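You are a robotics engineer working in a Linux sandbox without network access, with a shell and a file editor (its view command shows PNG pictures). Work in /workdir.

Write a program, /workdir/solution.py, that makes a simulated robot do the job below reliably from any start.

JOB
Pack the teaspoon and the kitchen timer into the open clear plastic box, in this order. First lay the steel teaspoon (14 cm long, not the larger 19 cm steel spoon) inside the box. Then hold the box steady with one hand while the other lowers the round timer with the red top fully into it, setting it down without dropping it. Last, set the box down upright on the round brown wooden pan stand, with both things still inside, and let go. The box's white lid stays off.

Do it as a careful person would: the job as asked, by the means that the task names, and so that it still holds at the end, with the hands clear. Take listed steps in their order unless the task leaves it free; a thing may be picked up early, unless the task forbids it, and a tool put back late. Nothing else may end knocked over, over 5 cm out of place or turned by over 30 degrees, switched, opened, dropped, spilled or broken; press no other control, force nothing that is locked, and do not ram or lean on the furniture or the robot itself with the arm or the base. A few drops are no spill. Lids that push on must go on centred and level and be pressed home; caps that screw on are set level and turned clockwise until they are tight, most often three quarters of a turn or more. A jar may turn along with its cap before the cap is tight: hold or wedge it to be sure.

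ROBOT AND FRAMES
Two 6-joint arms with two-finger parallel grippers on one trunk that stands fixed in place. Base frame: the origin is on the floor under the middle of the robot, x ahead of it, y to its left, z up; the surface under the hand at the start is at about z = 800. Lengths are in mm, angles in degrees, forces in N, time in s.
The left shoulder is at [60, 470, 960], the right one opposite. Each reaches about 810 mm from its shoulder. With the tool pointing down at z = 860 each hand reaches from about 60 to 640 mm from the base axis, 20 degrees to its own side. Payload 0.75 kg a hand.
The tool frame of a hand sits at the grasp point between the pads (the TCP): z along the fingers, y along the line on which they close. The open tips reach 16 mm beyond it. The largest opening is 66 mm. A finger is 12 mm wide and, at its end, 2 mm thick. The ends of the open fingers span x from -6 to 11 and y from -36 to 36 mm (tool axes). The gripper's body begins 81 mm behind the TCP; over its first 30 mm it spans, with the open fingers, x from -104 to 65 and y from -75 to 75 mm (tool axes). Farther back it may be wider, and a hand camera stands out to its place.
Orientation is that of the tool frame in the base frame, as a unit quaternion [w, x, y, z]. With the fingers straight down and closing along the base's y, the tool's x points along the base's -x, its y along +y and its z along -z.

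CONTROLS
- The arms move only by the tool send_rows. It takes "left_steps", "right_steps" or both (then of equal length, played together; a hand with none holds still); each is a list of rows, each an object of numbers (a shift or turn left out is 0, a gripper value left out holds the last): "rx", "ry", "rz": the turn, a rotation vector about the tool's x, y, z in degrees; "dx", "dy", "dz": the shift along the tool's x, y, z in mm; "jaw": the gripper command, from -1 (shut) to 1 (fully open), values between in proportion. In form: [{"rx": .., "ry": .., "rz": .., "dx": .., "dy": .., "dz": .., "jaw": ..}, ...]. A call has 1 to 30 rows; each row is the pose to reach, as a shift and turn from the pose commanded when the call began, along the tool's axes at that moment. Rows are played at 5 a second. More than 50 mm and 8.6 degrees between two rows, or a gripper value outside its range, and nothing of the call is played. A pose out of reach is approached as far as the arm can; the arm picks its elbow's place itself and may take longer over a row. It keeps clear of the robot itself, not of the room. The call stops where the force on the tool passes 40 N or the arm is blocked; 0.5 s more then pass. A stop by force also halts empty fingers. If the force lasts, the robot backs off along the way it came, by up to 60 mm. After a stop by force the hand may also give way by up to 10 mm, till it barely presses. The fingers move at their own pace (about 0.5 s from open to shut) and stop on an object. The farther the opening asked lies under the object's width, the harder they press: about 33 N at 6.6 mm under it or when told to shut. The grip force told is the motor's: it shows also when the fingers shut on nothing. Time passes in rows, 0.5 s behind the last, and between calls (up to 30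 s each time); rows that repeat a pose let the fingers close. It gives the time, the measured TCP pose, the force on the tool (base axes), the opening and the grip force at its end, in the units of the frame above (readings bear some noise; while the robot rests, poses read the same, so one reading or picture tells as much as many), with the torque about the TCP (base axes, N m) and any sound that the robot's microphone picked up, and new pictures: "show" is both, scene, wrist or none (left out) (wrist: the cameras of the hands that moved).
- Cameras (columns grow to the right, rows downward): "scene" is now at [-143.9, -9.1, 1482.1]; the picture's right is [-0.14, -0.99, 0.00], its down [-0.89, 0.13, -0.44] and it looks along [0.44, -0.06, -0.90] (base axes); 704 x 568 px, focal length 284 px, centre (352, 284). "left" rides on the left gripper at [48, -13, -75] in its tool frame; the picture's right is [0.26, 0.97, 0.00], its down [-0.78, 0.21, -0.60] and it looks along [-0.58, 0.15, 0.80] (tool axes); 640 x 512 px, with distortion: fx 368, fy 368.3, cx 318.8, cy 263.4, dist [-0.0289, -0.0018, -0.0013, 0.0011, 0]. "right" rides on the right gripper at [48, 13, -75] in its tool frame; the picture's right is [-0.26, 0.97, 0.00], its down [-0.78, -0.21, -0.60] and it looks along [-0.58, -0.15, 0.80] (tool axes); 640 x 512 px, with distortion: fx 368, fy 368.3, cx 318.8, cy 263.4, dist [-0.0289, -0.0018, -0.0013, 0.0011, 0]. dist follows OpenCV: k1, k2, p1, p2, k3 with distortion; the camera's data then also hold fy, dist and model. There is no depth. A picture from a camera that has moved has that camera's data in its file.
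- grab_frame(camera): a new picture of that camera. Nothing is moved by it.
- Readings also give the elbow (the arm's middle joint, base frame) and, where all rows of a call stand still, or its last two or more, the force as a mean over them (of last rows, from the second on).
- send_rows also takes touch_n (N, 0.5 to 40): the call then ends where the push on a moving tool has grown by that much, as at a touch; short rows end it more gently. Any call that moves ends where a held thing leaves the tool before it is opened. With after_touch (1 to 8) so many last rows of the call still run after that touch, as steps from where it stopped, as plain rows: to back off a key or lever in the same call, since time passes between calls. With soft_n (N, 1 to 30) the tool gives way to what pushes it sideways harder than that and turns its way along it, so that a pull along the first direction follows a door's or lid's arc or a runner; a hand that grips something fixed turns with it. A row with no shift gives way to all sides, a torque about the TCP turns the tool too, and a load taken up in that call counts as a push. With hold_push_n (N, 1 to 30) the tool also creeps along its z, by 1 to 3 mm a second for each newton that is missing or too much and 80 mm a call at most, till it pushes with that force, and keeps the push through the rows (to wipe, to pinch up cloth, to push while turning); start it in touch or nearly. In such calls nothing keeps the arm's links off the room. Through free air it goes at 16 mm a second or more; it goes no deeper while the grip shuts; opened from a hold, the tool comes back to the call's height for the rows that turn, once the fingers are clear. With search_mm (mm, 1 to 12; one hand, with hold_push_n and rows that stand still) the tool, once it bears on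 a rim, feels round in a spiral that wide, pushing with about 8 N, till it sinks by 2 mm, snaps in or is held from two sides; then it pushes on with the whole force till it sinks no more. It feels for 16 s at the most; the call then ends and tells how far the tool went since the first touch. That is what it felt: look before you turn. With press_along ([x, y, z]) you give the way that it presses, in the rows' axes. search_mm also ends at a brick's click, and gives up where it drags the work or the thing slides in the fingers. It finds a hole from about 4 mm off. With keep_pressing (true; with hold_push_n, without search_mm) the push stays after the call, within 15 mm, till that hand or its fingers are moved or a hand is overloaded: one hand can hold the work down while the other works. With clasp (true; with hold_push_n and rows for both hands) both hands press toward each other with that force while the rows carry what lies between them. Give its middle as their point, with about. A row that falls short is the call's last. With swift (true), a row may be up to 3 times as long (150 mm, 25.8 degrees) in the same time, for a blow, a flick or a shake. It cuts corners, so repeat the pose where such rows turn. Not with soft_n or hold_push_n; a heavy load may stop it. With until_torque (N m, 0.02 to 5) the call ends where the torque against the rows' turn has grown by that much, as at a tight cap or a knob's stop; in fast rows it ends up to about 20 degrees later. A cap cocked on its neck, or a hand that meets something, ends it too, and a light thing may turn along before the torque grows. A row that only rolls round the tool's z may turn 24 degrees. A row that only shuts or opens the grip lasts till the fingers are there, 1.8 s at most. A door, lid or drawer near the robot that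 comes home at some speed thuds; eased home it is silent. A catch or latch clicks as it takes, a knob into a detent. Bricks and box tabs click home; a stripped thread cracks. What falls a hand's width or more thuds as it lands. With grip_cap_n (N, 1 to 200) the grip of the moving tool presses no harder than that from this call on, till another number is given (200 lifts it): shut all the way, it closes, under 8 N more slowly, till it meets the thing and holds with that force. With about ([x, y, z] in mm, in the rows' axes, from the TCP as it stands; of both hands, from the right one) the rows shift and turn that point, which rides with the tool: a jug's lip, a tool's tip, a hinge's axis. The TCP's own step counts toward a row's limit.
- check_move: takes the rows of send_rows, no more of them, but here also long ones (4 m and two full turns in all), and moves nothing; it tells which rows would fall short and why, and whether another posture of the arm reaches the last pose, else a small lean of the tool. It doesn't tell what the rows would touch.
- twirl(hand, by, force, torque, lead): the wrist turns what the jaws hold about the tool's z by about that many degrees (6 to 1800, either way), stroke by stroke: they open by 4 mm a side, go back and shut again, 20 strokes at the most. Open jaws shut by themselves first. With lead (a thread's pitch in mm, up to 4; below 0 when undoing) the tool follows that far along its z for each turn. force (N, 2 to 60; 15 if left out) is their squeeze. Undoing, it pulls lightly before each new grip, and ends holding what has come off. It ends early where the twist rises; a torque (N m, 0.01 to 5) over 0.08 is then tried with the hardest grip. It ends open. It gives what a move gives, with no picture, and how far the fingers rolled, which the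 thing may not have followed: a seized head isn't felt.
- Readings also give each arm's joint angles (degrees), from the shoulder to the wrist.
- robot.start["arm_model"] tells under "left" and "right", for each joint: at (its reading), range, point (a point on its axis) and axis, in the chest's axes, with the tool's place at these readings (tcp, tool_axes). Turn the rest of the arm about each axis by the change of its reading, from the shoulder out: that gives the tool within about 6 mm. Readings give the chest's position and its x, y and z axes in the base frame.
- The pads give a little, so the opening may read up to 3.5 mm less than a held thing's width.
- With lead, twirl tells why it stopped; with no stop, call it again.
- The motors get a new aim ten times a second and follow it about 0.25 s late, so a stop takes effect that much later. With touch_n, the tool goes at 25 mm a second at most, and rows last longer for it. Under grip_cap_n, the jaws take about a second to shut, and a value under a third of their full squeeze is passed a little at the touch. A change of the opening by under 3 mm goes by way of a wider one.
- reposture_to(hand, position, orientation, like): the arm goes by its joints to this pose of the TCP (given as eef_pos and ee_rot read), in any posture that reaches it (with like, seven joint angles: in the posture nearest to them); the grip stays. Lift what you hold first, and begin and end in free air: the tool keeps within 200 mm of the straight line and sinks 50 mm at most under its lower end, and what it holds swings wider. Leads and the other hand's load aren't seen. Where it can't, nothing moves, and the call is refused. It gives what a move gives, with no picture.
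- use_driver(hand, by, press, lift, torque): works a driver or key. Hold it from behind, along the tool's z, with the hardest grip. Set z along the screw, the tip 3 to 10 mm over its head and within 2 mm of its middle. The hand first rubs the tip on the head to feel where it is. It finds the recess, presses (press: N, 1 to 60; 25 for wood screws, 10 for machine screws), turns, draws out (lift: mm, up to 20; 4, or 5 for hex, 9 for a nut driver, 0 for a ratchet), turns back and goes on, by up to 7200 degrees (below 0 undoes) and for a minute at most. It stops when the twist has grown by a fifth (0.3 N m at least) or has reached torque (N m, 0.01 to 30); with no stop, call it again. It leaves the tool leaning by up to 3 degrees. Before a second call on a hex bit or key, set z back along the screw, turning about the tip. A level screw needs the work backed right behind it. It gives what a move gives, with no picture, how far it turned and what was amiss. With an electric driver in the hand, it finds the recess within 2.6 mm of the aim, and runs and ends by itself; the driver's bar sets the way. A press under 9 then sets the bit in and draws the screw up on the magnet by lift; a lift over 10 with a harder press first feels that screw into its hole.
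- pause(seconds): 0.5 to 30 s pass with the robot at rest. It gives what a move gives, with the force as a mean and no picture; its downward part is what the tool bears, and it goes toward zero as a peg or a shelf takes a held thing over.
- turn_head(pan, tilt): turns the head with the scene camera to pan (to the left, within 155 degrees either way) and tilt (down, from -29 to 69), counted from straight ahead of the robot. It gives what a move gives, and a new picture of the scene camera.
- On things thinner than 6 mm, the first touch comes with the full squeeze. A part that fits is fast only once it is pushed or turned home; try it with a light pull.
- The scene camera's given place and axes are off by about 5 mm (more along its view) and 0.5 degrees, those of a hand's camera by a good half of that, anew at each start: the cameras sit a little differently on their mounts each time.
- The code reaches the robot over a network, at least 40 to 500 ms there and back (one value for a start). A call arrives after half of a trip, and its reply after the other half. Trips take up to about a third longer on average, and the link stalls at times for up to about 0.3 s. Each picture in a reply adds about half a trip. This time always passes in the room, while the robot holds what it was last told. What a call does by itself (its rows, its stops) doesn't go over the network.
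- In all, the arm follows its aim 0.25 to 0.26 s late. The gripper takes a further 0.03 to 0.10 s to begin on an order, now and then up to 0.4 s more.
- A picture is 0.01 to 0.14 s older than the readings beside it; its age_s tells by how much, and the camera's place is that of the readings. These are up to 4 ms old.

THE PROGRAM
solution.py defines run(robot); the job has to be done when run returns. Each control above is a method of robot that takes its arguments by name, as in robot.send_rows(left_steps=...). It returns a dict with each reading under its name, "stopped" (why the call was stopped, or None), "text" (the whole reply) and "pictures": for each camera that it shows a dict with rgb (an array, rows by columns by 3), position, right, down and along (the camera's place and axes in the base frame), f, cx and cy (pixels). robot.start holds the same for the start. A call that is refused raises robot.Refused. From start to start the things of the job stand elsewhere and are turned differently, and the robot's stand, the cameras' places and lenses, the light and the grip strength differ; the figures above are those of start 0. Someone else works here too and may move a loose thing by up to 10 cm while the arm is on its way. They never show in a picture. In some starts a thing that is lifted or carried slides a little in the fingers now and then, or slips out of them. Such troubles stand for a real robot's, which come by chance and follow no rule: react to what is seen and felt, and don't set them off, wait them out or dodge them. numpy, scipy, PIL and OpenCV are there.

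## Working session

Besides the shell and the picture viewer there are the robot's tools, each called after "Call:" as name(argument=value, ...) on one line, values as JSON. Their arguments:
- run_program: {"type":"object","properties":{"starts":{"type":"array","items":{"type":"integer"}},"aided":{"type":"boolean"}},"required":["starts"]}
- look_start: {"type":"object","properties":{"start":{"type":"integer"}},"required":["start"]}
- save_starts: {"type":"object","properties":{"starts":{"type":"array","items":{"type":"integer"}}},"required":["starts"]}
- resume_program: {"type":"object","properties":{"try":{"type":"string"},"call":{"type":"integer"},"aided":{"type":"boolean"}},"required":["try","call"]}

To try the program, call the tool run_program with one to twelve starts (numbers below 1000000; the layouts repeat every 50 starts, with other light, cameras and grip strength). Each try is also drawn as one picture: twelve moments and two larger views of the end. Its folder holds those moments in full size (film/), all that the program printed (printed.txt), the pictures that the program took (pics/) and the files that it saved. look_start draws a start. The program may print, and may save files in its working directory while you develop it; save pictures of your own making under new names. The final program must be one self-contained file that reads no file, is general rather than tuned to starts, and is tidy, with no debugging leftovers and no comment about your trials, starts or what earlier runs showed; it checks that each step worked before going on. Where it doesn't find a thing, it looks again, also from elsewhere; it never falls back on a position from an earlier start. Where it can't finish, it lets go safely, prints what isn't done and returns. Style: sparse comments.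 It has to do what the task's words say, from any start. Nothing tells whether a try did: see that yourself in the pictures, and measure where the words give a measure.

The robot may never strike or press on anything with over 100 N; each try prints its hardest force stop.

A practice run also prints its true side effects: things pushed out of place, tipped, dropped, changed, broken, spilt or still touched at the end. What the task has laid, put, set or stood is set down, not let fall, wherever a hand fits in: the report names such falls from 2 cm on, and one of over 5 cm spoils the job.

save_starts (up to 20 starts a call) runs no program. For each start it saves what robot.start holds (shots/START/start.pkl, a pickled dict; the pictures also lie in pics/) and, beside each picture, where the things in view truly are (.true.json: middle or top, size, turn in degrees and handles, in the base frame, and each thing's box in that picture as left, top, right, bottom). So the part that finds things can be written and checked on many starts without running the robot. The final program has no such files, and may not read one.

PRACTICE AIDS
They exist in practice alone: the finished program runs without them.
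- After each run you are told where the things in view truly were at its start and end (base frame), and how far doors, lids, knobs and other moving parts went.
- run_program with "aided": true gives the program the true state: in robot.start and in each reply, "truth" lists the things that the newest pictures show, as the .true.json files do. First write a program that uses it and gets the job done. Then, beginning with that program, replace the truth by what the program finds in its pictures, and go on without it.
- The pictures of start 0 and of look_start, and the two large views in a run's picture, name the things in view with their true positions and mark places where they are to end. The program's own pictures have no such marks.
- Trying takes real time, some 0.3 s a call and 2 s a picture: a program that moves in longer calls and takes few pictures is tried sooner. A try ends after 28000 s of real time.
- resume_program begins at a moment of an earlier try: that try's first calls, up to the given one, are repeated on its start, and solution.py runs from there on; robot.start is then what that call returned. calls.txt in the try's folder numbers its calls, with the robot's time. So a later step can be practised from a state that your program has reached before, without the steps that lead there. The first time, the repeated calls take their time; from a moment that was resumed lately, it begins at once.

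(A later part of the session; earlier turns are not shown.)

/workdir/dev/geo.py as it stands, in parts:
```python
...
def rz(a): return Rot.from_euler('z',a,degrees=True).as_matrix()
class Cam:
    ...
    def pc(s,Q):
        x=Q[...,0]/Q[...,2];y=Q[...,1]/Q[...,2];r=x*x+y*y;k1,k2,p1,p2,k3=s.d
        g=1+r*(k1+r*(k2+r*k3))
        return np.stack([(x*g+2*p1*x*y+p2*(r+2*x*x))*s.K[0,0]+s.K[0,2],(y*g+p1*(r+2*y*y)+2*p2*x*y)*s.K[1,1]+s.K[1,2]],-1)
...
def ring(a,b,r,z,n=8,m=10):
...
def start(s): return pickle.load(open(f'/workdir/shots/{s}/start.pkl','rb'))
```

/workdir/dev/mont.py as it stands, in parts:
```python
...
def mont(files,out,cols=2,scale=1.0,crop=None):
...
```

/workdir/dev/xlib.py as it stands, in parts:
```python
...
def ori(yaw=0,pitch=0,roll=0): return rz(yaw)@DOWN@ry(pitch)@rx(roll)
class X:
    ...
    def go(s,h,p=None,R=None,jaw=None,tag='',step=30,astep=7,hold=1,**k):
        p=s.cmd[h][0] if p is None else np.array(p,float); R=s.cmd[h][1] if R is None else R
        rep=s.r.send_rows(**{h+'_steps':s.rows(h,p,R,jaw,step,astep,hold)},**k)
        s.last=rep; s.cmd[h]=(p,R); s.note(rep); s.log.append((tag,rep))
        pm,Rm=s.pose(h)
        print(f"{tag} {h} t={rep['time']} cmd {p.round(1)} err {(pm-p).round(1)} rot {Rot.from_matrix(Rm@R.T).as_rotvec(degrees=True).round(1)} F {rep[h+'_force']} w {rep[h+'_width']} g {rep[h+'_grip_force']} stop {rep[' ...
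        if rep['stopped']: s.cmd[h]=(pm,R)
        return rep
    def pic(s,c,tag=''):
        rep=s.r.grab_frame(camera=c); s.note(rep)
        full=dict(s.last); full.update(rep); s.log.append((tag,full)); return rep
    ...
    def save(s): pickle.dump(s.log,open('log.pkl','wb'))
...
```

View /tmp/m1.png

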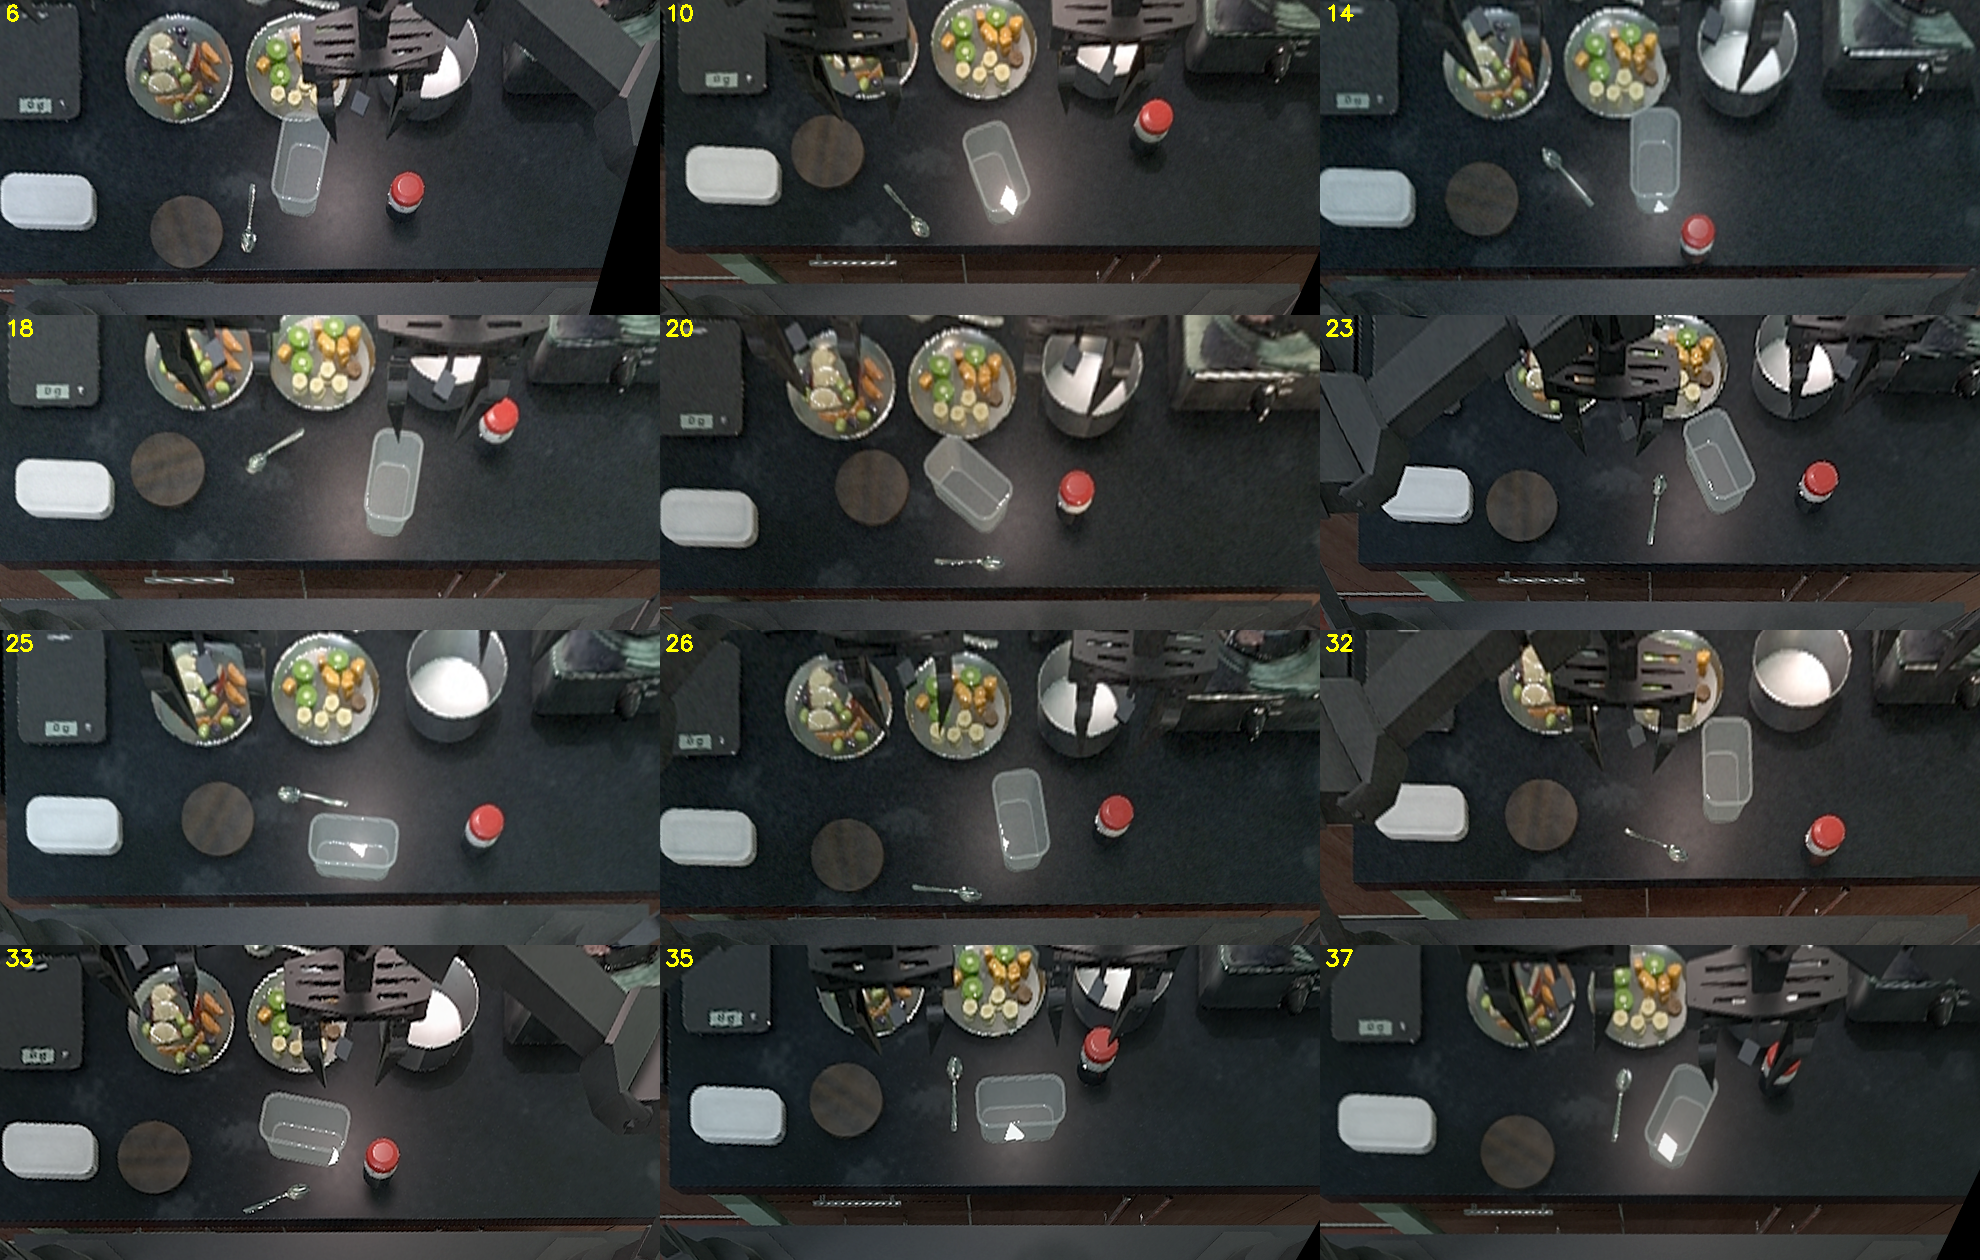

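```bash
cd /workdir && cat > dev/calbox.py <<'E'
import sys; sys.path.insert(0,'dev')
from geo import *; from mont import mont
L=pickle.load(open('runs/003_start0/log.pkl','rb'))
cams=[Cam(r['pictures']['right']) for t,r in L if t=='box' and r.get('pictures')]+[[Cam(r['pictures']['left']) for t,r in L if t=='hand' and 'left' in r.get('pictures',{})][0]]
bp=np.array([333,-111,800.]);bR=rz(-39)
def model(sh):
    r0,t,a1,b1,r1=sh
    return np.vstack([ring(81,45,r0,61),ring(81,45,r0,61-t),ring(a1,b1,r1,0)])
def tocam(c,e,P): return Rot.from_rotvec(e[:3],degrees=True).apply((P@bR.T+bp-c.p)@c.R)+e[3:]
def sil(c,e,sh):
    P=model(sh);uv=c.pc(tocam(c,e,P)); h=cv2.convexHull(uv.astype(np.float32),returnPoints=False)[:,0]
    h=np.r_[h,h[0]]; d=np.r_[0,np.cumsum(np.linalg.norm(np.diff(uv[h],axis=0),axis=1))]
    s=np.linspace(0,d[-1],150,endpoint=False); k=np.searchsorted(d,s,'right')-1; f=((s-d[k])/(d[k+1]-d[k]))[:,None]
    t=uv[h[k+1]]-uv[h[k]]; n=np.c_[t[:,1],-t[:,0]]/np.linalg.norm(t,axis=1)[:,None]
    return h[k],h[k+1],f,uv[h[k]]*(1-f)+uv[h[k+1]]*f,n
G=[np.log(cv2.GaussianBlur(c.rgb.astype(np.float32).mean(2),(0,0),0.8)+20) for c in cams]
G2=[cv2.GaussianBlur(c.rgb.astype(np.float32).mean(2),(0,0),0.8) for c in cams]
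sh=np.array([22,3,72,36,15.]);E=np.zeros((len(cams),6))
def smp(g,p): return map_coordinates(g,[p[...,1],p[...,0]],order=1,mode='nearest')
for i,c in enumerate(cams):
    _,_,_,uv,n=sil(c,E[i],sh); best=max((np.clip(smp(G[i],uv+[a,b]-4*n)-smp(G[i],uv+[a,b]+4*n),-.4,.4).mean(),a,b) for a in range(-50,51,2) for b in range(-50,51,2))
    E[i,:2]=-best[2]/368*57.3,best[1]/368*57.3
for it,w in enumerate((10,8,5,3,3,2,2)):
    D=[]
    for i,c in enumerate(cams):
        a,b,f,uv,n=sil(c,E[i],sh); o=np.arange(-w,w+.1,.125); g=G[i] if it<3 else G2[i]
        p=uv[:,None]+n[:,None]*o[None,:,None]; r=smp(g,p-n[:,None])-smp(g,p+n[:,None]); k=r.argmax(1); ok=(r.max(1)>(.1 if it<3 else 10))&(k>0)&(k<len(o)-1)
        D.append((a[ok],b[ok],f[ok],(uv+n*o[k][:,None])[ok],n[ok]))
    def res(v):
        P=model(v[:5]);out=[(v[:5]-sh)*(1 if it<2 else .01)]
        for i,c in enumerate(cams):
            a,b,f,q,n=D[i]; out.append(((c.pc(tocam(c,v[5+6*i:11+6*i],P[a]*(1-f)+P[b]*f))-q)*n).sum(1))
        return np.concatenate(out)
    r=least_squares(res,np.r_[sh,E.ravel()],loss='cauchy',f_scale=.7); sh=r.x[:5];E=r.x[5:].reshape(-1,6)
print(sh.round(1),np.median(abs(r.fun)));print(E.round(1))
ims=[]
for i,c in enumerate(cams):
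    Re=Rot.from_rotvec(E[i,:3],degrees=True).as_matrix(); Rt=c.R@Re.T; pt=c.p-Rt@E[i,3:]
    print('true-read: pos',(pt-c.p).round(1),'rot(base)',Rot.from_matrix(Rt@c.R.T).as_rotvec(degrees=True).round(1))
    if i<2:
      for z in (61,2):
        for nm,ax,rg in (('u',0,np.arange(58,86,1.)),('v',1,np.arange(22,50,1.))):
          for sg in (1,-1):
            P=np.zeros((len(rg),21,3));P[...,2]=z;P[...,ax]=sg*rg[:,None];P[...,1-ax]=np.linspace(-12,12,21)
            print(i,z,nm,sg,rg[0],' '.join('%3d'%v for v in smp(c.rgb.mean(2),c.pc(tocam(c,E[i],P.reshape(-1,3)))).reshape(len(rg),-1).mean(1)))
E
python3 dev/calbox.py
```

```text
[25.9  0.9 70.9 34.9 20.3] 0.19111495276062565
[[ 2.3  0.5  0.9 -2.1  6.2 -9.7]
 [ 2.4 -0.9  0.8 -1.2  5.3 -8.8]
 [ 3.5 -0.2  2.   5.9 19.1 -6.3]
 [ 0.8 -0.3  2.7  1.1  9.7 -4.9]
 [ 2.1  0.6  4.6 -5.1 11.   1.3]]
true-read: pos [ -3.3   4.4 -10.3] rot(base) [-2.  -1.   1.2]
0 61 u 1 58.0 112 111 111 111 111 110 110 110 110 110 110 109 110 110 110 110 109 128 146 166 157 144 137  85  37  40  39  40
0 61 u -1 58.0 131 116 113 113 112 113 112 112 112 112 111 112 112 112 112 112 112 118 148 171 155 148 140 107  72  72  72  73
0 61 v 1 22.0 133 133 132 132 131 131 131 130 130 131 128 115 139 126 115 105 104 103 120 156 156 156 148 101  42  43  44  44
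0 61 v -1 22.0 115 114 115 115 114 114 114 113 113 114 114 113 113 112 113 113 113 125 146 170 161 144 133  86  36  36  36  36
0 2 u 1 58.0 133 133 133 133 133 132 133 133 134 133 141 150 148 142 128 114 111 111 111 111 111 111 110 110 110 110 110 110
0 2 u -1 58.0 134 134 134 133 134 134 134 134 134 133 139 152 146 142 130 116 112 113 112 112 114 113 113 112 111 112 111 111
0 2 v 1 22.0 132 131 131 132 131 130 130 131 131 120 120 139 130 118 110 104 104 103 105 138 157 156 156 155 139  89  42  42
0 2 v -1 22.0 142 142 142 142 142 142 142 142 141 141 142 153 151 146 135 120 114 114 115 115 114 114 114 114 113 113 113 114
true-read: pos [  1.8  -0.5 -10.2] rot(base) [-1.8 -1.6  1.2]
1 61 u 1 58.0 111 112 111 111 111 110 110 110 110 110 111 112 121 132 133 127 121 118 117 122 127 127 121  91  46  31  32  32
1 61 u -1 58.0 124 125 125 124 124 124 124 125 125 124 126 126 126 126 126 126 127 130 162 163 179 179 171 158 122 109 102  97
1 61 v 1 22.0 116 117 118 119 120 120 121 121 122 121 117 129 117 111 105 107 107 106 117 151 151 149 135  94  43  46  46  47
1 61 v -1 22.0 112 112 111 111 111 111 111 111 111 111 112 109 110 111 112 110 113 130 135 147 140 132 121  79  29  31  32  31
1 2 u 1 58.0 117 116 116 116 115 116 117 117 115 121 142 149 151 151 144 138 131 127 123 117 113 112 111 111 112 112 112 112
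1 2 u -1 58.0 186 208 171 168 158 135 122 109 104 101 103 103 100  87  37  39  38  38  38  38  38  37  38  37  37  37  37  37
1 2 v 1 22.0 118 119 118 119 120 119 118 120 120 113 119 134 125 117 112 108 109 109 109 112 113 143 172 169 157 156 141 122
1 2 v -1 22.0 117 116 117 116 115 115 117 117 117 116 130 147 144 141 132 119 111 111 109 110 110 110 110 111 111 110 110 110
true-read: pos [ -4.8 -11.9 -16.6] rot(base) [ 1.2 -3.4  1.8]
true-read: pos [ -0.1  -0.6 -10.9] rot(base) [-1.2 -2.1  1.6]
true-read: pos [ 2.3 10.5 -5.8] rot(base) [-3.   2.6  3.1]
```

```bash
cd /workdir
cat > dev/kin.py <<'E'
import numpy as np
from scipy.spatial.transform import Rotation as Rot
class Kin:
    def __init__(s,start,h):
        m=start['arm_model'][h]; A=np.array(start['chest axes']).T; o=np.array(start['chest position'])
        s.use=[i for i,a in enumerate(m['axis']) if np.linalg.norm(a)>0.5]
        s.at=np.array(m['at'])[s.use]; s.lim=np.array(m['range'])[s.use]
        s.pt=np.array(m['point'])[s.use]@A.T+o; s.ax=np.array(m['axis'])[s.use]@A.T; s.ax/=np.linalg.norm(s.ax,axis=1)[:,None]
        s.p0=A@m['tcp']+o; s.R0=Rot.from_matrix(A@np.array(m['tool_axes']).T).as_matrix()
    def fk(s,q):
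        Rs=Rot.from_rotvec(s.ax*np.radians(q-s.at)[:,None]).as_matrix(); R=np.eye(3);t=np.zeros(3);ax=[];pt=[]
        for i in range(6):
            ax.append(R@s.ax[i]);pt.append(R@s.pt[i]+t); t=t+R@(s.pt[i]-Rs[i]@s.pt[i]); R=R@Rs[i]
        p=R@s.p0+t; ax=np.array(ax)
        return p,R@s.R0,np.vstack([np.radians(np.cross(ax,p-np.array(pt))).T,ax.T])
    def ik(s,p,R,q):
        q=np.array(q,float)
        for _ in range(40):
            a,B,J=s.fk(q); e=np.r_[p-a,Rot.from_matrix(R@B.T).as_rotvec(degrees=True)]
            if abs(e).max()<.01: break
            d=np.linalg.solve(J.T@J+1e-3*np.eye(6),J.T@e); q+=d*min(1,15/abs(d).max())
        return q
E
cat > dev/e2.py <<'E'
def run(robot):
    x=X(robot); rng=np.random.default_rng(1); D=[]
    try:
        for h,y in (('left',1),('right',-1)):
            x.go(h,[400,200*y,1080],ori(0,-50),tag='wall')
            for j in (1,0.5,0,-0.5,-0.85,1):
                x.go(h,jaw=j,hold=2,tag='jaw')
                x.pic(h,'wall')
            for base in ([340,20*y,930],[380,280*y,930]):
                x.go(h,base,ori(0)); D.append((h,x.cmd[h],x.last))
                for k in range(16):
                    x.go(h,np.array(base)+rng.normal(size=3)*(12 if k<8 else 4),Rot.from_rotvec(rng.normal(size=3)*1.5,degrees=True).as_matrix()@ori(0),step=10,hold=k%2*2)
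                    D.append((h,x.cmd[h],x.last))
                    if k%4==0:
                        x.last=robot.pause(seconds=1); D.append((h,x.cmd[h],x.last))
            x.go(h,[330,280*y,1050],ori(0))
    finally:
        x.save(); pickle.dump(D,open('D.pkl','wb'))
E
cat dev/xlib.py dev/e2.py | sed 's/^        print(f"{tag}/        if tag: print(f"{tag}/' > solution.py
```

```text
(no output)
```

Call:
run_program(starts=[1,2], aided=true)

```text
start 1: the program ran to its end; ended at 184 s after 112 calls; force stops 0; side effects: none; picture: runs/004_start1/film.png
truly, at the start (base frame, mm): teaspoon middle [360.0, 107.0, 807.0], turned 177.0 degrees; food box middle [368.0, 11.0, 830.0], turned 170.0 degrees; kitchen timer middle [421.0, -163.0, 817.0], turned 165.0 degrees; wooden pan stand middle [340.0, 301.0, 807.0], turned 43.0 degrees; dial middle [421.0, -163.0, 848.0], turned to 0.0 degrees (shut 0.0, open 355.0); banana slice middle [552.0, 97.0, 818.0], turned 30.0 degrees; banana slice middle [542.0, 63.0, 818.0], turned -84.0 degrees; black grape middle [537.0, 270.0, 812.0], turned -111.0 degrees; green grape middle [549.0, 248.0, 812.0], turned 82.0 degrees; banana slice middle [552.0, 96.0, 809.0], turned 21.0 degrees; green grape middle [532.0, 293.0, 812.0], turned -24.0 degrees; banana slice middle [543.0, 61.0, 809.0], turned -76.0 degrees; black grape middle [566.0, 232.0, 812.0], turned 69.0 degrees; banana slice middle [546.0, 18.0, 818.0], turned -41.0 degrees; orange segment middle [565.0, 263.0, 812.0], turned 141.0 degrees; banana slice middle [546.0, 19.0, 809.0], turned -35.0 degrees
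truly, at the end (base frame, mm): teaspoon middle [360.0, 107.0, 807.0], turned 177.0 degrees; food box middle [298.0, -48.0, 830.0], turned 171.0 degrees; kitchen timer middle [421.0, -163.0, 817.0], turned 165.0 degrees; wooden pan stand middle [340.0, 301.0, 807.0], turned 43.0 degrees; dial middle [421.0, -163.0, 848.0], turned to 0.0 degrees (shut 0.0, open 355.0); green grape middle [532.0, 293.0, 812.0], turned -24.0 degrees; black grape middle [537.0, 270.0, 812.0], turned -111.0 degrees; green grape middle [549.0, 248.0, 812.0], turned 82.0 degrees; orange segment middle [554.0, 311.0, 811.0], turned 95.0 degrees; orange segment middle [565.0, 263.0, 812.0], turned 141.0 degrees; black grape middle [566.0, 232.0, 812.0], turned 69.0 degrees; green grape middle [589.0, 278.0, 812.0], turned -51.0 degrees; apple wedge middle [585.0, 325.0, 813.0], turned -82.0 degrees; left burner knob middle [529.0, -497.0, 856.0], turned to 0.0 degrees (shut 0.0, open 140.0); lid middle [350.0, 549.0, 813.0], turned -90.0 degrees; round cake mould middle [595.0, -185.0, 829.0], turned -90.0 degrees
truly, parts that move: dial turns from 0 (shut) to 355 (open) degrees: 0 at the start, 0 to 0 on the way, 0 at the end; left burner knob turns from 0 (shut) to 140 (open) degrees: 0 at the start, 0 to 0 on the way, 0 at the end
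wall left t=2.5 cmd [ 400.  200. 1080.] err [ 1.1 -1.4 -4.9] rot [1.  1.1 0.2] F [9.2, -14.3, 4.4] w 66.0 g 0.0 stop None
jaw left t=4.1 cmd [ 400.  200. 1080.] err [ 0.7 -1.2 -5.3] rot [1.1 1.1 0.1] F [8.6, -12.3, 4.1] w 66.0 g 0.0 stop None
jaw left t=6.7 cmd [ 400.  200. 1080.] err [ 0.9 -0.9 -4.7] rot [0.9 0.8 0.3] F [8.7, -8.9, 1.8] w 49.9 g 0.1 stop None
jaw left t=9.2 cmd [ 400.  200. 1080.] err [ 0.4 -0.9 -5.2] rot [1.  0.9 0.1] F [4.3, -8.3, 0.4] w 33.0 g 0.0 stop None
jaw left t=11.7 cmd [ 400.  200. 1080.] err [ 0.1 -0.9 -5.1] rot [0.9 1.  0.2] F [3.2, -2.5, -3.3] w 16.1 g 0.0 stop None
jaw left t=14.1 cmd [ 400.  200. 1080.] err [ 0.  -0.9 -4.7] rot [0.8 0.8 0.1] F [4.1, -3.0, -2.7] w 4.0 g 0.0 stop None
jaw left t=16.7 cmd [ 400.  200. 1080.] err [-0.2 -1.  -4.4] rot [0.9 0.8 0.3] F [3.6, -3.7, -1.8] w 66.0 g 0.0 stop None
wall right t=94.2 cmd [ 400. -200. 1080.] err [-0.9  3.1 -7.3] rot [-1.2  1.3  0.1] F [6.4, 13.6, 2.8] w 66.0 g 0.1 stop None
jaw right t=95.8 cmd [ 400. -200. 1080.] err [-0.7  2.6 -7.2] rot [-1.   1.2  0. ] F [6.7, 12.2, 3.1] w 66.0 g 0.0 stop None
jaw right t=98.2 cmd [ 400. -200. 1080.] err [-1.1  2.4 -7.1] rot [-1.   1.2  0. ] F [5.8, 12.5, 1.5] w 49.9 g 0.1 stop None
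jaw right t=100.6 cmd [ 400. -200. 1080.] err [-1.2  2.1 -6.9] rot [-1.   1.2 -0.1] F [6.0, 8.2, -0.6] w 33.0 g 0.0 stop None
jaw right t=103.0 cmd [ 400. -200. 1080.] err [-1.2  2.  -6.7] rot [-0.9  1.1 -0. ] F [3.3, 7.4, 1.1] w 16.1 g 0.1 stop None
jaw right t=105.4 cmd [ 400. -200. 1080.] err [-1.1  1.6 -6.2] rot [-1.   1.  -0.1] F [3.3, 3.0, -1.8] w 4.0 g 0.0 stop None
jaw right t=108.5 cmd [ 400. -200. 1080.] err [-0.8  1.5 -5.7] rot [-1.   1.  -0.2] F [-1.6, -2.8, -1.2] w 65.7 g 0.0 stop None

start 2: the program ran to its end; ended at 169 s after 112 calls; force stops 0; side effects: none; picture: runs/004_start2/film.png
truly, at the start (base frame, mm): teaspoon middle [337.0, 105.0, 807.0], turned -175.0 degrees; food box middle [378.0, -103.0, 830.0], turned 170.0 degrees; kitchen timer middle [350.0, -303.0, 817.0], turned -92.0 degrees; wooden pan stand middle [331.0, 301.0, 807.0], turned 158.0 degrees; dial middle [350.0, -303.0, 848.0], turned to 0.0 degrees (shut 0.0, open 355.0); banana slice middle [552.0, 47.0, 818.0], turned 30.0 degrees; black grape middle [537.0, 220.0, 812.0], turned -111.0 degrees; green grape middle [549.0, 198.0, 812.0], turned 82.0 degrees; banana slice middle [542.0, 13.0, 818.0], turned -84.0 degrees; green grape middle [532.0, 243.0, 812.0], turned -24.0 degrees; banana slice middle [552.0, 47.0, 809.0], turned 21.0 degrees; black grape middle [566.0, 182.0, 812.0], turned 69.0 degrees; orange segment middle [565.0, 213.0, 812.0], turned 141.0 degrees; banana slice middle [546.0, -32.0, 818.0], turned -41.0 degrees; orange segment middle [554.0, 262.0, 811.0], turned 95.0 degrees; kiwi slice middle [593.0, 42.0, 813.0], turned 170.0 degrees
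truly, at the end (base frame, mm): teaspoon middle [337.0, 105.0, 807.0], turned -175.0 degrees; food box middle [378.0, -103.0, 830.0], turned 170.0 degrees; kitchen timer middle [350.0, -303.0, 817.0], turned -92.0 degrees; wooden pan stand middle [331.0, 301.0, 807.0], turned 158.0 degrees; dial middle [350.0, -303.0, 848.0], turned to 0.0 degrees (shut 0.0, open 355.0); lid middle [350.0, 499.0, 813.0], turned -90.0 degrees; orange segment middle [554.0, 262.0, 811.0], turned 95.0 degrees; orange segment middle [565.0, 213.0, 812.0], turned 141.0 degrees; round cake mould middle [595.0, -235.0, 829.0], turned -90.0 degrees; apple wedge middle [584.0, 276.0, 813.0], turned -82.0 degrees; green grape middle [590.0, 309.0, 812.0], turned -23.0 degrees; steel plate of wedges and grapes middle [605.0, 240.0, 809.0], turned -90.0 degrees; left burner knob middle [529.0, -547.0, 856.0], turned to 0.0 degrees (shut 0.0, open 140.0); black grape middle [623.0, 308.0, 812.0], turned -6.0 degrees; orange segment middle [606.0, 186.0, 811.0], turned 41.0 degrees; apple wedge middle [629.0, 273.0, 812.0], turned -74.0 degrees
truly, parts that move: dial turns from 0 (shut) to 355 (open) degrees: 0 at the start, 0 to 0 on the way, 0 at the end; left burner knob turns from 0 (shut) to 140 (open) degrees: 0 at the start, 0 to 0 on the way, 0 at the end
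wall left t=2.5 cmd [ 400.  200. 1080.] err [ 2.3 -1.4 -6. ] rot [1.  1.1 0.6] F [8.8, -12.9, 3.9] w 65.9 g 0.0 stop None
jaw left t=3.9 cmd [ 400.  200. 1080.] err [ 2.1 -1.2 -5.9] rot [0.9 1.1 0.4] F [7.4, -11.2, 2.4] w 65.9 g 0.0 stop None
jaw left t=6.0 cmd [ 400.  200. 1080.] err [ 2.  -1.1 -5.8] rot [1.2 1.1 0.2] F [4.9, -9.1, -0.3] w 50.0 g 0.0 stop None
jaw left t=8.1 cmd [ 400.  200. 1080.] err [ 1.5 -1.5 -5.3] rot [1.  1.  0.1] F [4.7, -4.6, -0.9] w 33.1 g 0.0 stop None
jaw left t=10.2 cmd [ 400.  200. 1080.] err [ 1.4 -1.4 -5.1] rot [1.  1.  0.1] F [2.9, -5.4, -0.6] w 16.0 g 0.0 stop None
jaw left t=12.3 cmd [ 400.  200. 1080.] err [ 1.4 -1.2 -4.9] rot [1.  1.  0.1] F [4.2, -4.2, -1.6] w 4.0 g 0.1 stop None
jaw left t=15.0 cmd [ 400.  200. 1080.] err [ 1.4 -1.2 -4.8] rot [0.9 0.9 0.2] F [-0.5, 1.0, -0.8] w 65.9 g 0.0 stop None
wall right t=87.1 cmd [ 400. -200. 1080.] err [ 1.1  1.9 -7.7] rot [-1.2  1.1 -0.2] F [10.0, 14.6, 4.5] w 65.9 g 0.1 stop None
jaw right t=88.5 cmd [ 400. -200. 1080.] err [ 1.   1.9 -7.6] rot [-1.1  1.1 -0.1] F [7.4, 13.1, 3.2] w 65.9 g 0.0 stop None
jaw right t=90.6 cmd [ 400. -200. 1080.] err [ 1.5  1.7 -6.7] rot [-1.   0.7 -0.2] F [10.0, 11.7, 2.1] w 50.0 g 0.0 stop None
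jaw right t=92.7 cmd [ 400. -200. 1080.] err [ 1.3  1.5 -6.8] rot [-1.   0.7 -0.2] F [6.6, 7.0, -0.8] w 33.1 g 0.1 stop None
jaw right t=94.8 cmd [ 400. -200. 1080.] err [ 1.1  1.3 -6.7] rot [-1.   0.7 -0.2] F [6.4, 7.5, -0.6] w 16.9 g 0.0 stop None
jaw right t=96.9 cmd [ 400. -200. 1080.] err [ 0.7  1.  -6.7] rot [-1.   0.7 -0.2] F [6.2, 7.6, -0.7] w 4.0 g 0.1 stop None
jaw right t=99.7 cmd [ 400. -200. 1080.] err [ 0.6  0.9 -6.7] rot [-1.   0.7 -0.2] F [1.2, -0.9, 0.0] w 65.9 g 0.2 stop None
```

```bash
ls /workdir/runs
```

```text
003_start0
004_start1
004_start2
```

```bash
cd /workdir && python3 - <<'E'
import sys; sys.path.insert(0,'dev')
from geo import *; from kin import Kin; from mont import mont
np.set_printoptions(suppress=True,linewidth=200,formatter={'float':lambda v:'%5.1f'%v})
L=pickle.load(open('runs/004_start1/log.pkl','rb')); D=pickle.load(open('runs/004_start1/D.pkl','rb'))
K={h:Kin(L[0][1],h) for h in ('left','right')}; pq=None
for i,(h,(p,R),r) in enumerate(D[:32]):
    k=K[h]; q=np.array(r[h+'_joint angles'])[k.use]; a,B,J=k.fk(q); u=r[h+'_ee_rot']; Rm=Rot.from_quat(u[1:]+u[:1]).as_matrix()
    qc=k.ik(p+a-r[h+'_eef_pos'],R,q)
    if pq is not None: print(a-r[h+'_eef_pos'],'dcmd',qc-pc,'dq',q-pq,'lag',qc-q)
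    pq=q;pc=qc
ims=[r['pictures'][c]['rgb'][...,::-1] for t,r in L if t=='wall' for c in r.get('pictures',{})]
mont([(255*(ims[i]/255.)**.6).astype(np.uint8) for i in (0,2,4,6,8,10)],'/tmp/m1.png',3)
E
```

```text
[  0.2   0.1   0.5] dcmd [ -1.8  -2.4   3.4   2.2  -1.9  -1.4] dq [ -1.5  -0.1   2.5   2.1  -1.5  -1.3] lag [ -0.2  -1.7   0.1   0.3  -0.6  -0.2]
[ -0.1   0.0   0.0] dcmd [  0.0  -0.0   0.1   0.0  -0.1   0.0] dq [  0.0  -0.1   0.2   0.1  -0.1  -0.1] lag [ -0.2  -1.7   0.0   0.2  -0.6  -0.0]
[ -0.0  -0.4   0.0] dcmd [  2.1   0.4  -0.8  -2.4   1.7   2.5] dq [  1.7  -0.1   0.0  -2.1   1.2   2.1] lag [  0.2  -1.2  -0.8  -0.2  -0.1   0.4]
[  0.1  -0.1   0.1] dcmd [  0.8   2.2  -1.9  -0.2   0.1  -0.5] dq [  0.8   0.7  -2.4  -0.2   0.6   0.1] lag [  0.2   0.3  -0.3  -0.2  -0.6  -0.1]
[  0.5   0.1  -0.1] dcmd [ -0.8  -0.1  -0.9   2.3   0.8   0.9] dq [ -0.4   0.3  -1.5   1.9   1.2   0.7] lag [ -0.2  -0.1   0.3   0.2  -1.0   0.1]
[ -0.4  -0.1  -0.0] dcmd [  3.8   0.5  -0.6  -1.3  -1.0   2.7] dq [  3.4   0.2   0.0  -0.9  -1.2   2.7] lag [  0.2   0.2  -0.2  -0.2  -0.8   0.1]
[ -0.4   0.2   0.2] dcmd [ -0.0  -0.1   0.1   0.0  -0.0  -0.0] dq [  0.0   0.0   0.0   0.0   0.0   0.0] lag [  0.2   0.2  -0.1  -0.2  -0.8   0.1]
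[  0.5   0.1  -0.1] dcmd [ -5.3  10.8 -19.3  -1.4  12.0  -4.6] dq [ -5.0  10.4 -18.3  -1.5  11.1  -4.3] lag [ -0.1   0.6  -1.1  -0.1   0.1  -0.2]
[ -0.2  -0.6  -0.3] dcmd [  3.6  -8.3  14.0  -0.8  -9.6   1.7] dq [  3.2  -5.6  12.7  -0.7  -9.0   1.2] lag [  0.2  -2.1   0.2  -0.2  -0.6   0.3]
[ -0.3  -0.3  -0.1] dcmd [ -1.6  -0.4   1.3   1.6   0.1  -1.4] dq [ -1.2  -0.5   1.4   1.2  -0.2  -1.0] lag [ -0.1  -2.0   0.1   0.2  -0.3  -0.1]
[  0.3   0.6  -0.1] dcmd [ -1.9  -3.6   6.0   1.6  -2.9  -2.0] dq [ -1.8  -3.3   5.4   1.5  -2.4  -2.1] lag [ -0.2  -2.3   0.6   0.3  -0.9  -0.0]
[ -0.1   0.2  -0.5] dcmd [  0.1   0.0   0.0  -0.0  -0.0   0.1] dq [  0.0   0.0   0.0   0.1   0.0   0.0] lag [ -0.1  -2.2   0.6   0.2  -0.9   0.0]
[  0.3  -0.2   0.0] dcmd [  1.5   1.4  -3.1  -3.2   1.1   2.1] dq [  1.2  -0.1  -1.7  -2.7   0.3   2.0] lag [  0.2  -0.7  -0.7  -0.3  -0.1   0.1]
[  0.1  -0.3   0.8] dcmd [ -1.0  -1.6   4.2   2.7  -2.8  -1.5] dq [ -0.6  -0.1   2.6   2.2  -1.9  -0.9] lag [ -0.2  -2.2   0.9   0.3  -1.0  -0.5]
[ -0.0   0.1  -0.4] dcmd [ -0.3   1.9  -2.7   0.2   3.3   0.0] dq [ -0.3   0.0  -2.1   0.2   3.0  -0.2] lag [ -0.2  -0.3   0.3   0.3  -0.7  -0.3]
[  0.2   0.2   0.6] dcmd [  1.3  -1.2   0.5  -2.5   0.3  -0.2] dq [  0.9  -0.1  -0.1  -2.0   0.5  -0.5] lag [  0.3  -1.4   0.9  -0.2  -1.0  -0.0]
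[  0.3   0.6   0.1] dcmd [ -0.0  -0.1   0.2  -0.0  -0.2  -0.0] dq [  0.0   0.0   0.1   0.0   0.0  -0.1] lag [  0.2  -1.5   1.0  -0.2  -1.1   0.1]
[ -0.4  -0.2  -0.2] dcmd [  0.5  -0.2   0.1  -1.1  -1.7   1.1] dq [  0.6   0.0   0.2  -1.3  -1.9   0.8] lag [  0.1  -1.7   0.9  -0.0  -1.0   0.3]
[  0.1  -0.3   0.3] dcmd [ -1.7   1.0  -0.9   2.8   1.2   0.5] dq [ -1.5   0.0  -0.1   2.6   0.6   0.4] lag [ -0.1  -0.7   0.1   0.2  -0.3   0.4]
[  0.2   0.0   0.0] dcmd [ -0.3   0.5  -1.2   1.0   0.9  -4.4] dq [ -0.2   0.0  -0.3   0.7   0.9  -3.7] lag [ -0.2  -0.2  -0.8   0.5  -0.3  -0.3]
[  0.3   0.1   0.2] dcmd [-26.5 -31.4  49.8  -1.5 -18.9 -23.0] dq [-26.5 -30.3  48.1  -0.8 -17.8 -23.3] lag [ -0.1  -1.4   0.9  -0.3  -1.4   0.0]
[  0.0  -0.1  -0.0] dcmd [  0.6   0.8   2.6  -1.1  -4.0   2.4] dq [  0.3  -0.1   2.9  -1.2  -4.3   2.3] lag [  0.2  -0.5   0.7  -0.1  -1.1   0.1]
[  0.2  -0.0  -0.1] dcmd [ -0.0   0.0  -0.0   0.0  -0.0  -0.0] dq [  0.0   0.0   0.1   0.0  -0.1   0.0] lag [  0.2  -0.5   0.5  -0.1  -1.0   0.1]
[ -0.1  -0.2  -0.2] dcmd [ -0.9  -3.3  -2.2  -0.2   5.2  -4.5] dq [ -0.9  -2.4  -1.4   0.0   4.9  -4.6] lag [  0.2  -1.4  -0.3  -0.3  -0.7   0.3]
[ -0.0   0.5  -0.5] dcmd [ -1.0   6.3  -3.8   0.9  -1.8   2.2] dq [ -0.8   4.2  -3.7   0.7  -1.3   1.9] lag [  0.0   0.7  -0.3  -0.1  -1.2   0.6]
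[  0.5   0.1  -0.1] dcmd [  1.9  -3.6   5.0  -1.2  -2.2   2.2] dq [  1.6  -1.6   4.1  -0.9  -2.4   2.2] lag [  0.4  -1.3   0.5  -0.5  -1.0   0.6]
[  0.3   0.1   0.0] dcmd [ -0.3   8.7  -8.0   2.8   4.1  -4.0] dq [  0.2   6.7  -6.7   2.1   3.4  -3.2] lag [ -0.2   0.7  -0.8   0.2  -0.3  -0.2]
[ -0.1   0.0   0.2] dcmd [  0.0  -0.1   0.0   0.0   0.0   0.0] dq [  0.0   0.0  -0.1   0.2   0.2  -0.1] lag [ -0.1   0.7  -0.7   0.0  -0.5  -0.1]
[ -0.1  -0.4  -0.0] dcmd [ -0.3 -11.3  11.9  -0.8  -5.2   2.4] dq [ -0.5  -9.6  10.8  -0.5  -4.8   2.0] lag [  0.1  -1.1   0.5  -0.3  -0.9   0.3]
[ -0.3  -0.2   0.0] dcmd [ -0.6   1.0  -3.0   0.5   1.8  -3.0] dq [ -0.4   0.0  -2.2   0.3   1.7  -2.5] lag [ -0.1  -0.1  -0.3  -0.0  -0.8  -0.3]
[  0.2   0.2  -0.4] dcmd [  3.2   4.5  -3.7  -3.0   1.4   5.8] dq [  2.8   3.8  -3.6  -2.8   1.3   5.3] lag [  0.3   0.6  -0.4  -0.2  -0.7   0.2]
```

View /tmp/m1.png

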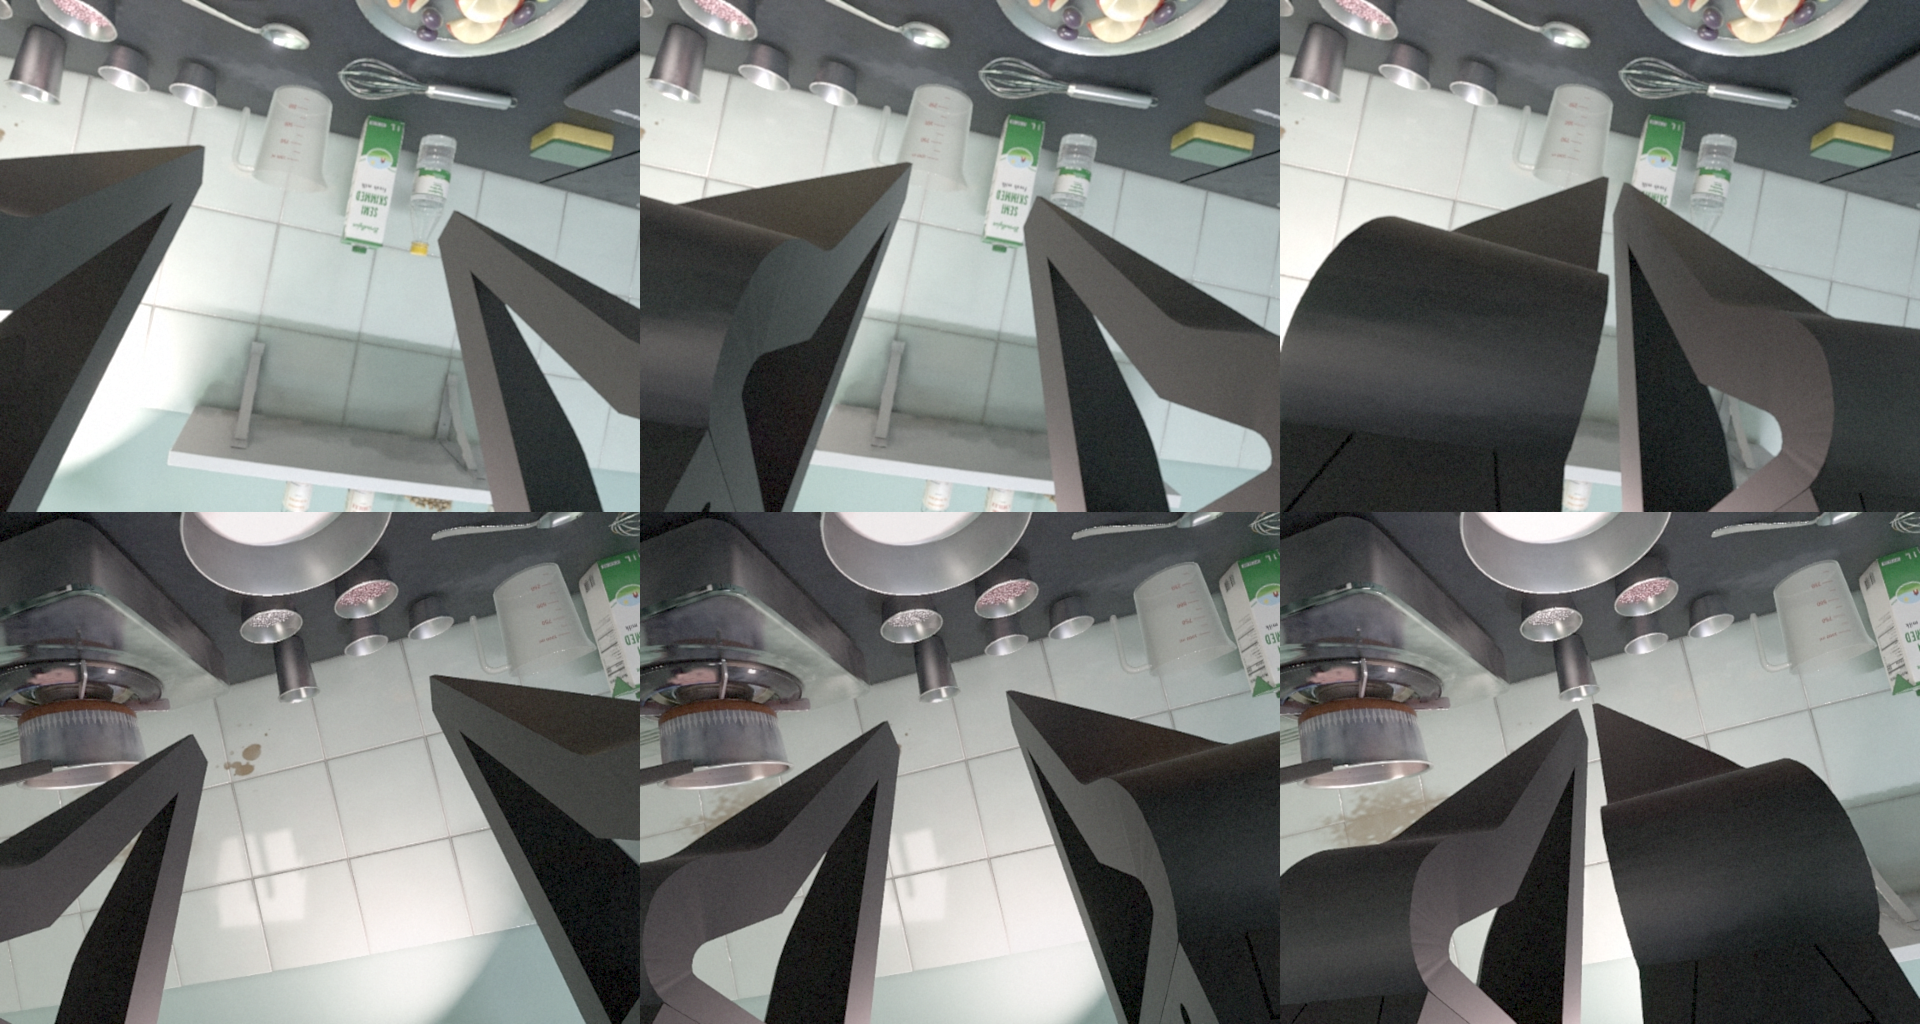

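```bash
cd /workdir && cat > dev/plot.py <<'E'
import cv2,numpy as np
def scatter(series,title='',w=480,h=300,line=False):
    im=np.full((h,w,3),255,np.uint8); X=np.concatenate([s[0] for s in series]);Y=np.concatenate([s[1] for s in series])
    x0,x1,y0,y1=X.min(),X.max()+1e-6,Y.min(),Y.max()+1e-6
    f=lambda x,y:(int(40+(x-x0)/(x1-x0)*(w-50)),int(h-20-(y-y0)/(y1-y0)*(h-45)))
    cv2.line(im,f(x0,0),f(x1,0),(200,200,200));cv2.line(im,f(0,y0),f(0,y1),(200,200,200))
    C=[(0,0,255),(255,0,0),(0,150,0),(0,160,255),(200,0,200),(150,150,0),(0,0,0),(120,120,120)]
    for k,s in enumerate(series):
        P=[f(x,y) for x,y in zip(s[0],s[1])]
        for p in P: cv2.circle(im,p,2,C[k%8],-1)
        if line: cv2.polylines(im,[np.array(P)],False,C[k%8])
    for t,p in ((title,(60,14)),('%.2f'%y1,(0,28)),('%.2f'%y0,(0,h-22)),('%.2f'%x0,(35,h-4)),('%.2f'%x1,(w-55,h-4))): cv2.putText(im,t,p,0,.42,(0,0,0))
    return im
E
python3 - <<'E'
import sys; sys.path.insert(0,'dev')
from geo import *; from kin import Kin; from mont import mont; from plot import scatter
S=[]
for run in ('004_start1','004_start2'):
  L=pickle.load(open(f'runs/{run}/log.pkl','rb')); D=pickle.load(open(f'runs/{run}/D.pkl','rb'))
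  for g in range(4):
    rows=[];pq=None
    for h,(p,R),r in D[21*g:21*g+21]:
        k=Kin(L[0][1],h); q=np.array(r[h+'_joint angles'])[k.use]; a,B,J=k.fk(q)
        qc=k.ik(p,R,q); tau=np.degrees(J[:3].T@r[h+'_force'])/1000+J[3:].T@r[h+'_wrist_torque']
        if pq is not None: rows.append((q-pq,qc-q,tau))
        pq=q
    S.append(np.array(rows))
mont([scatter([(np.clip(s[:,0,j],-3,3),s[:,1,j]) for s in S],f'j{j} lag vs dq',330) for j in range(6)]+[scatter([(s[:,2,j],s[:,1,j]) for s in S],f'j{j} lag vs tau',330) for j in range(6)],'/tmp/m1.png',6)
E
```

```text
(no output)
```

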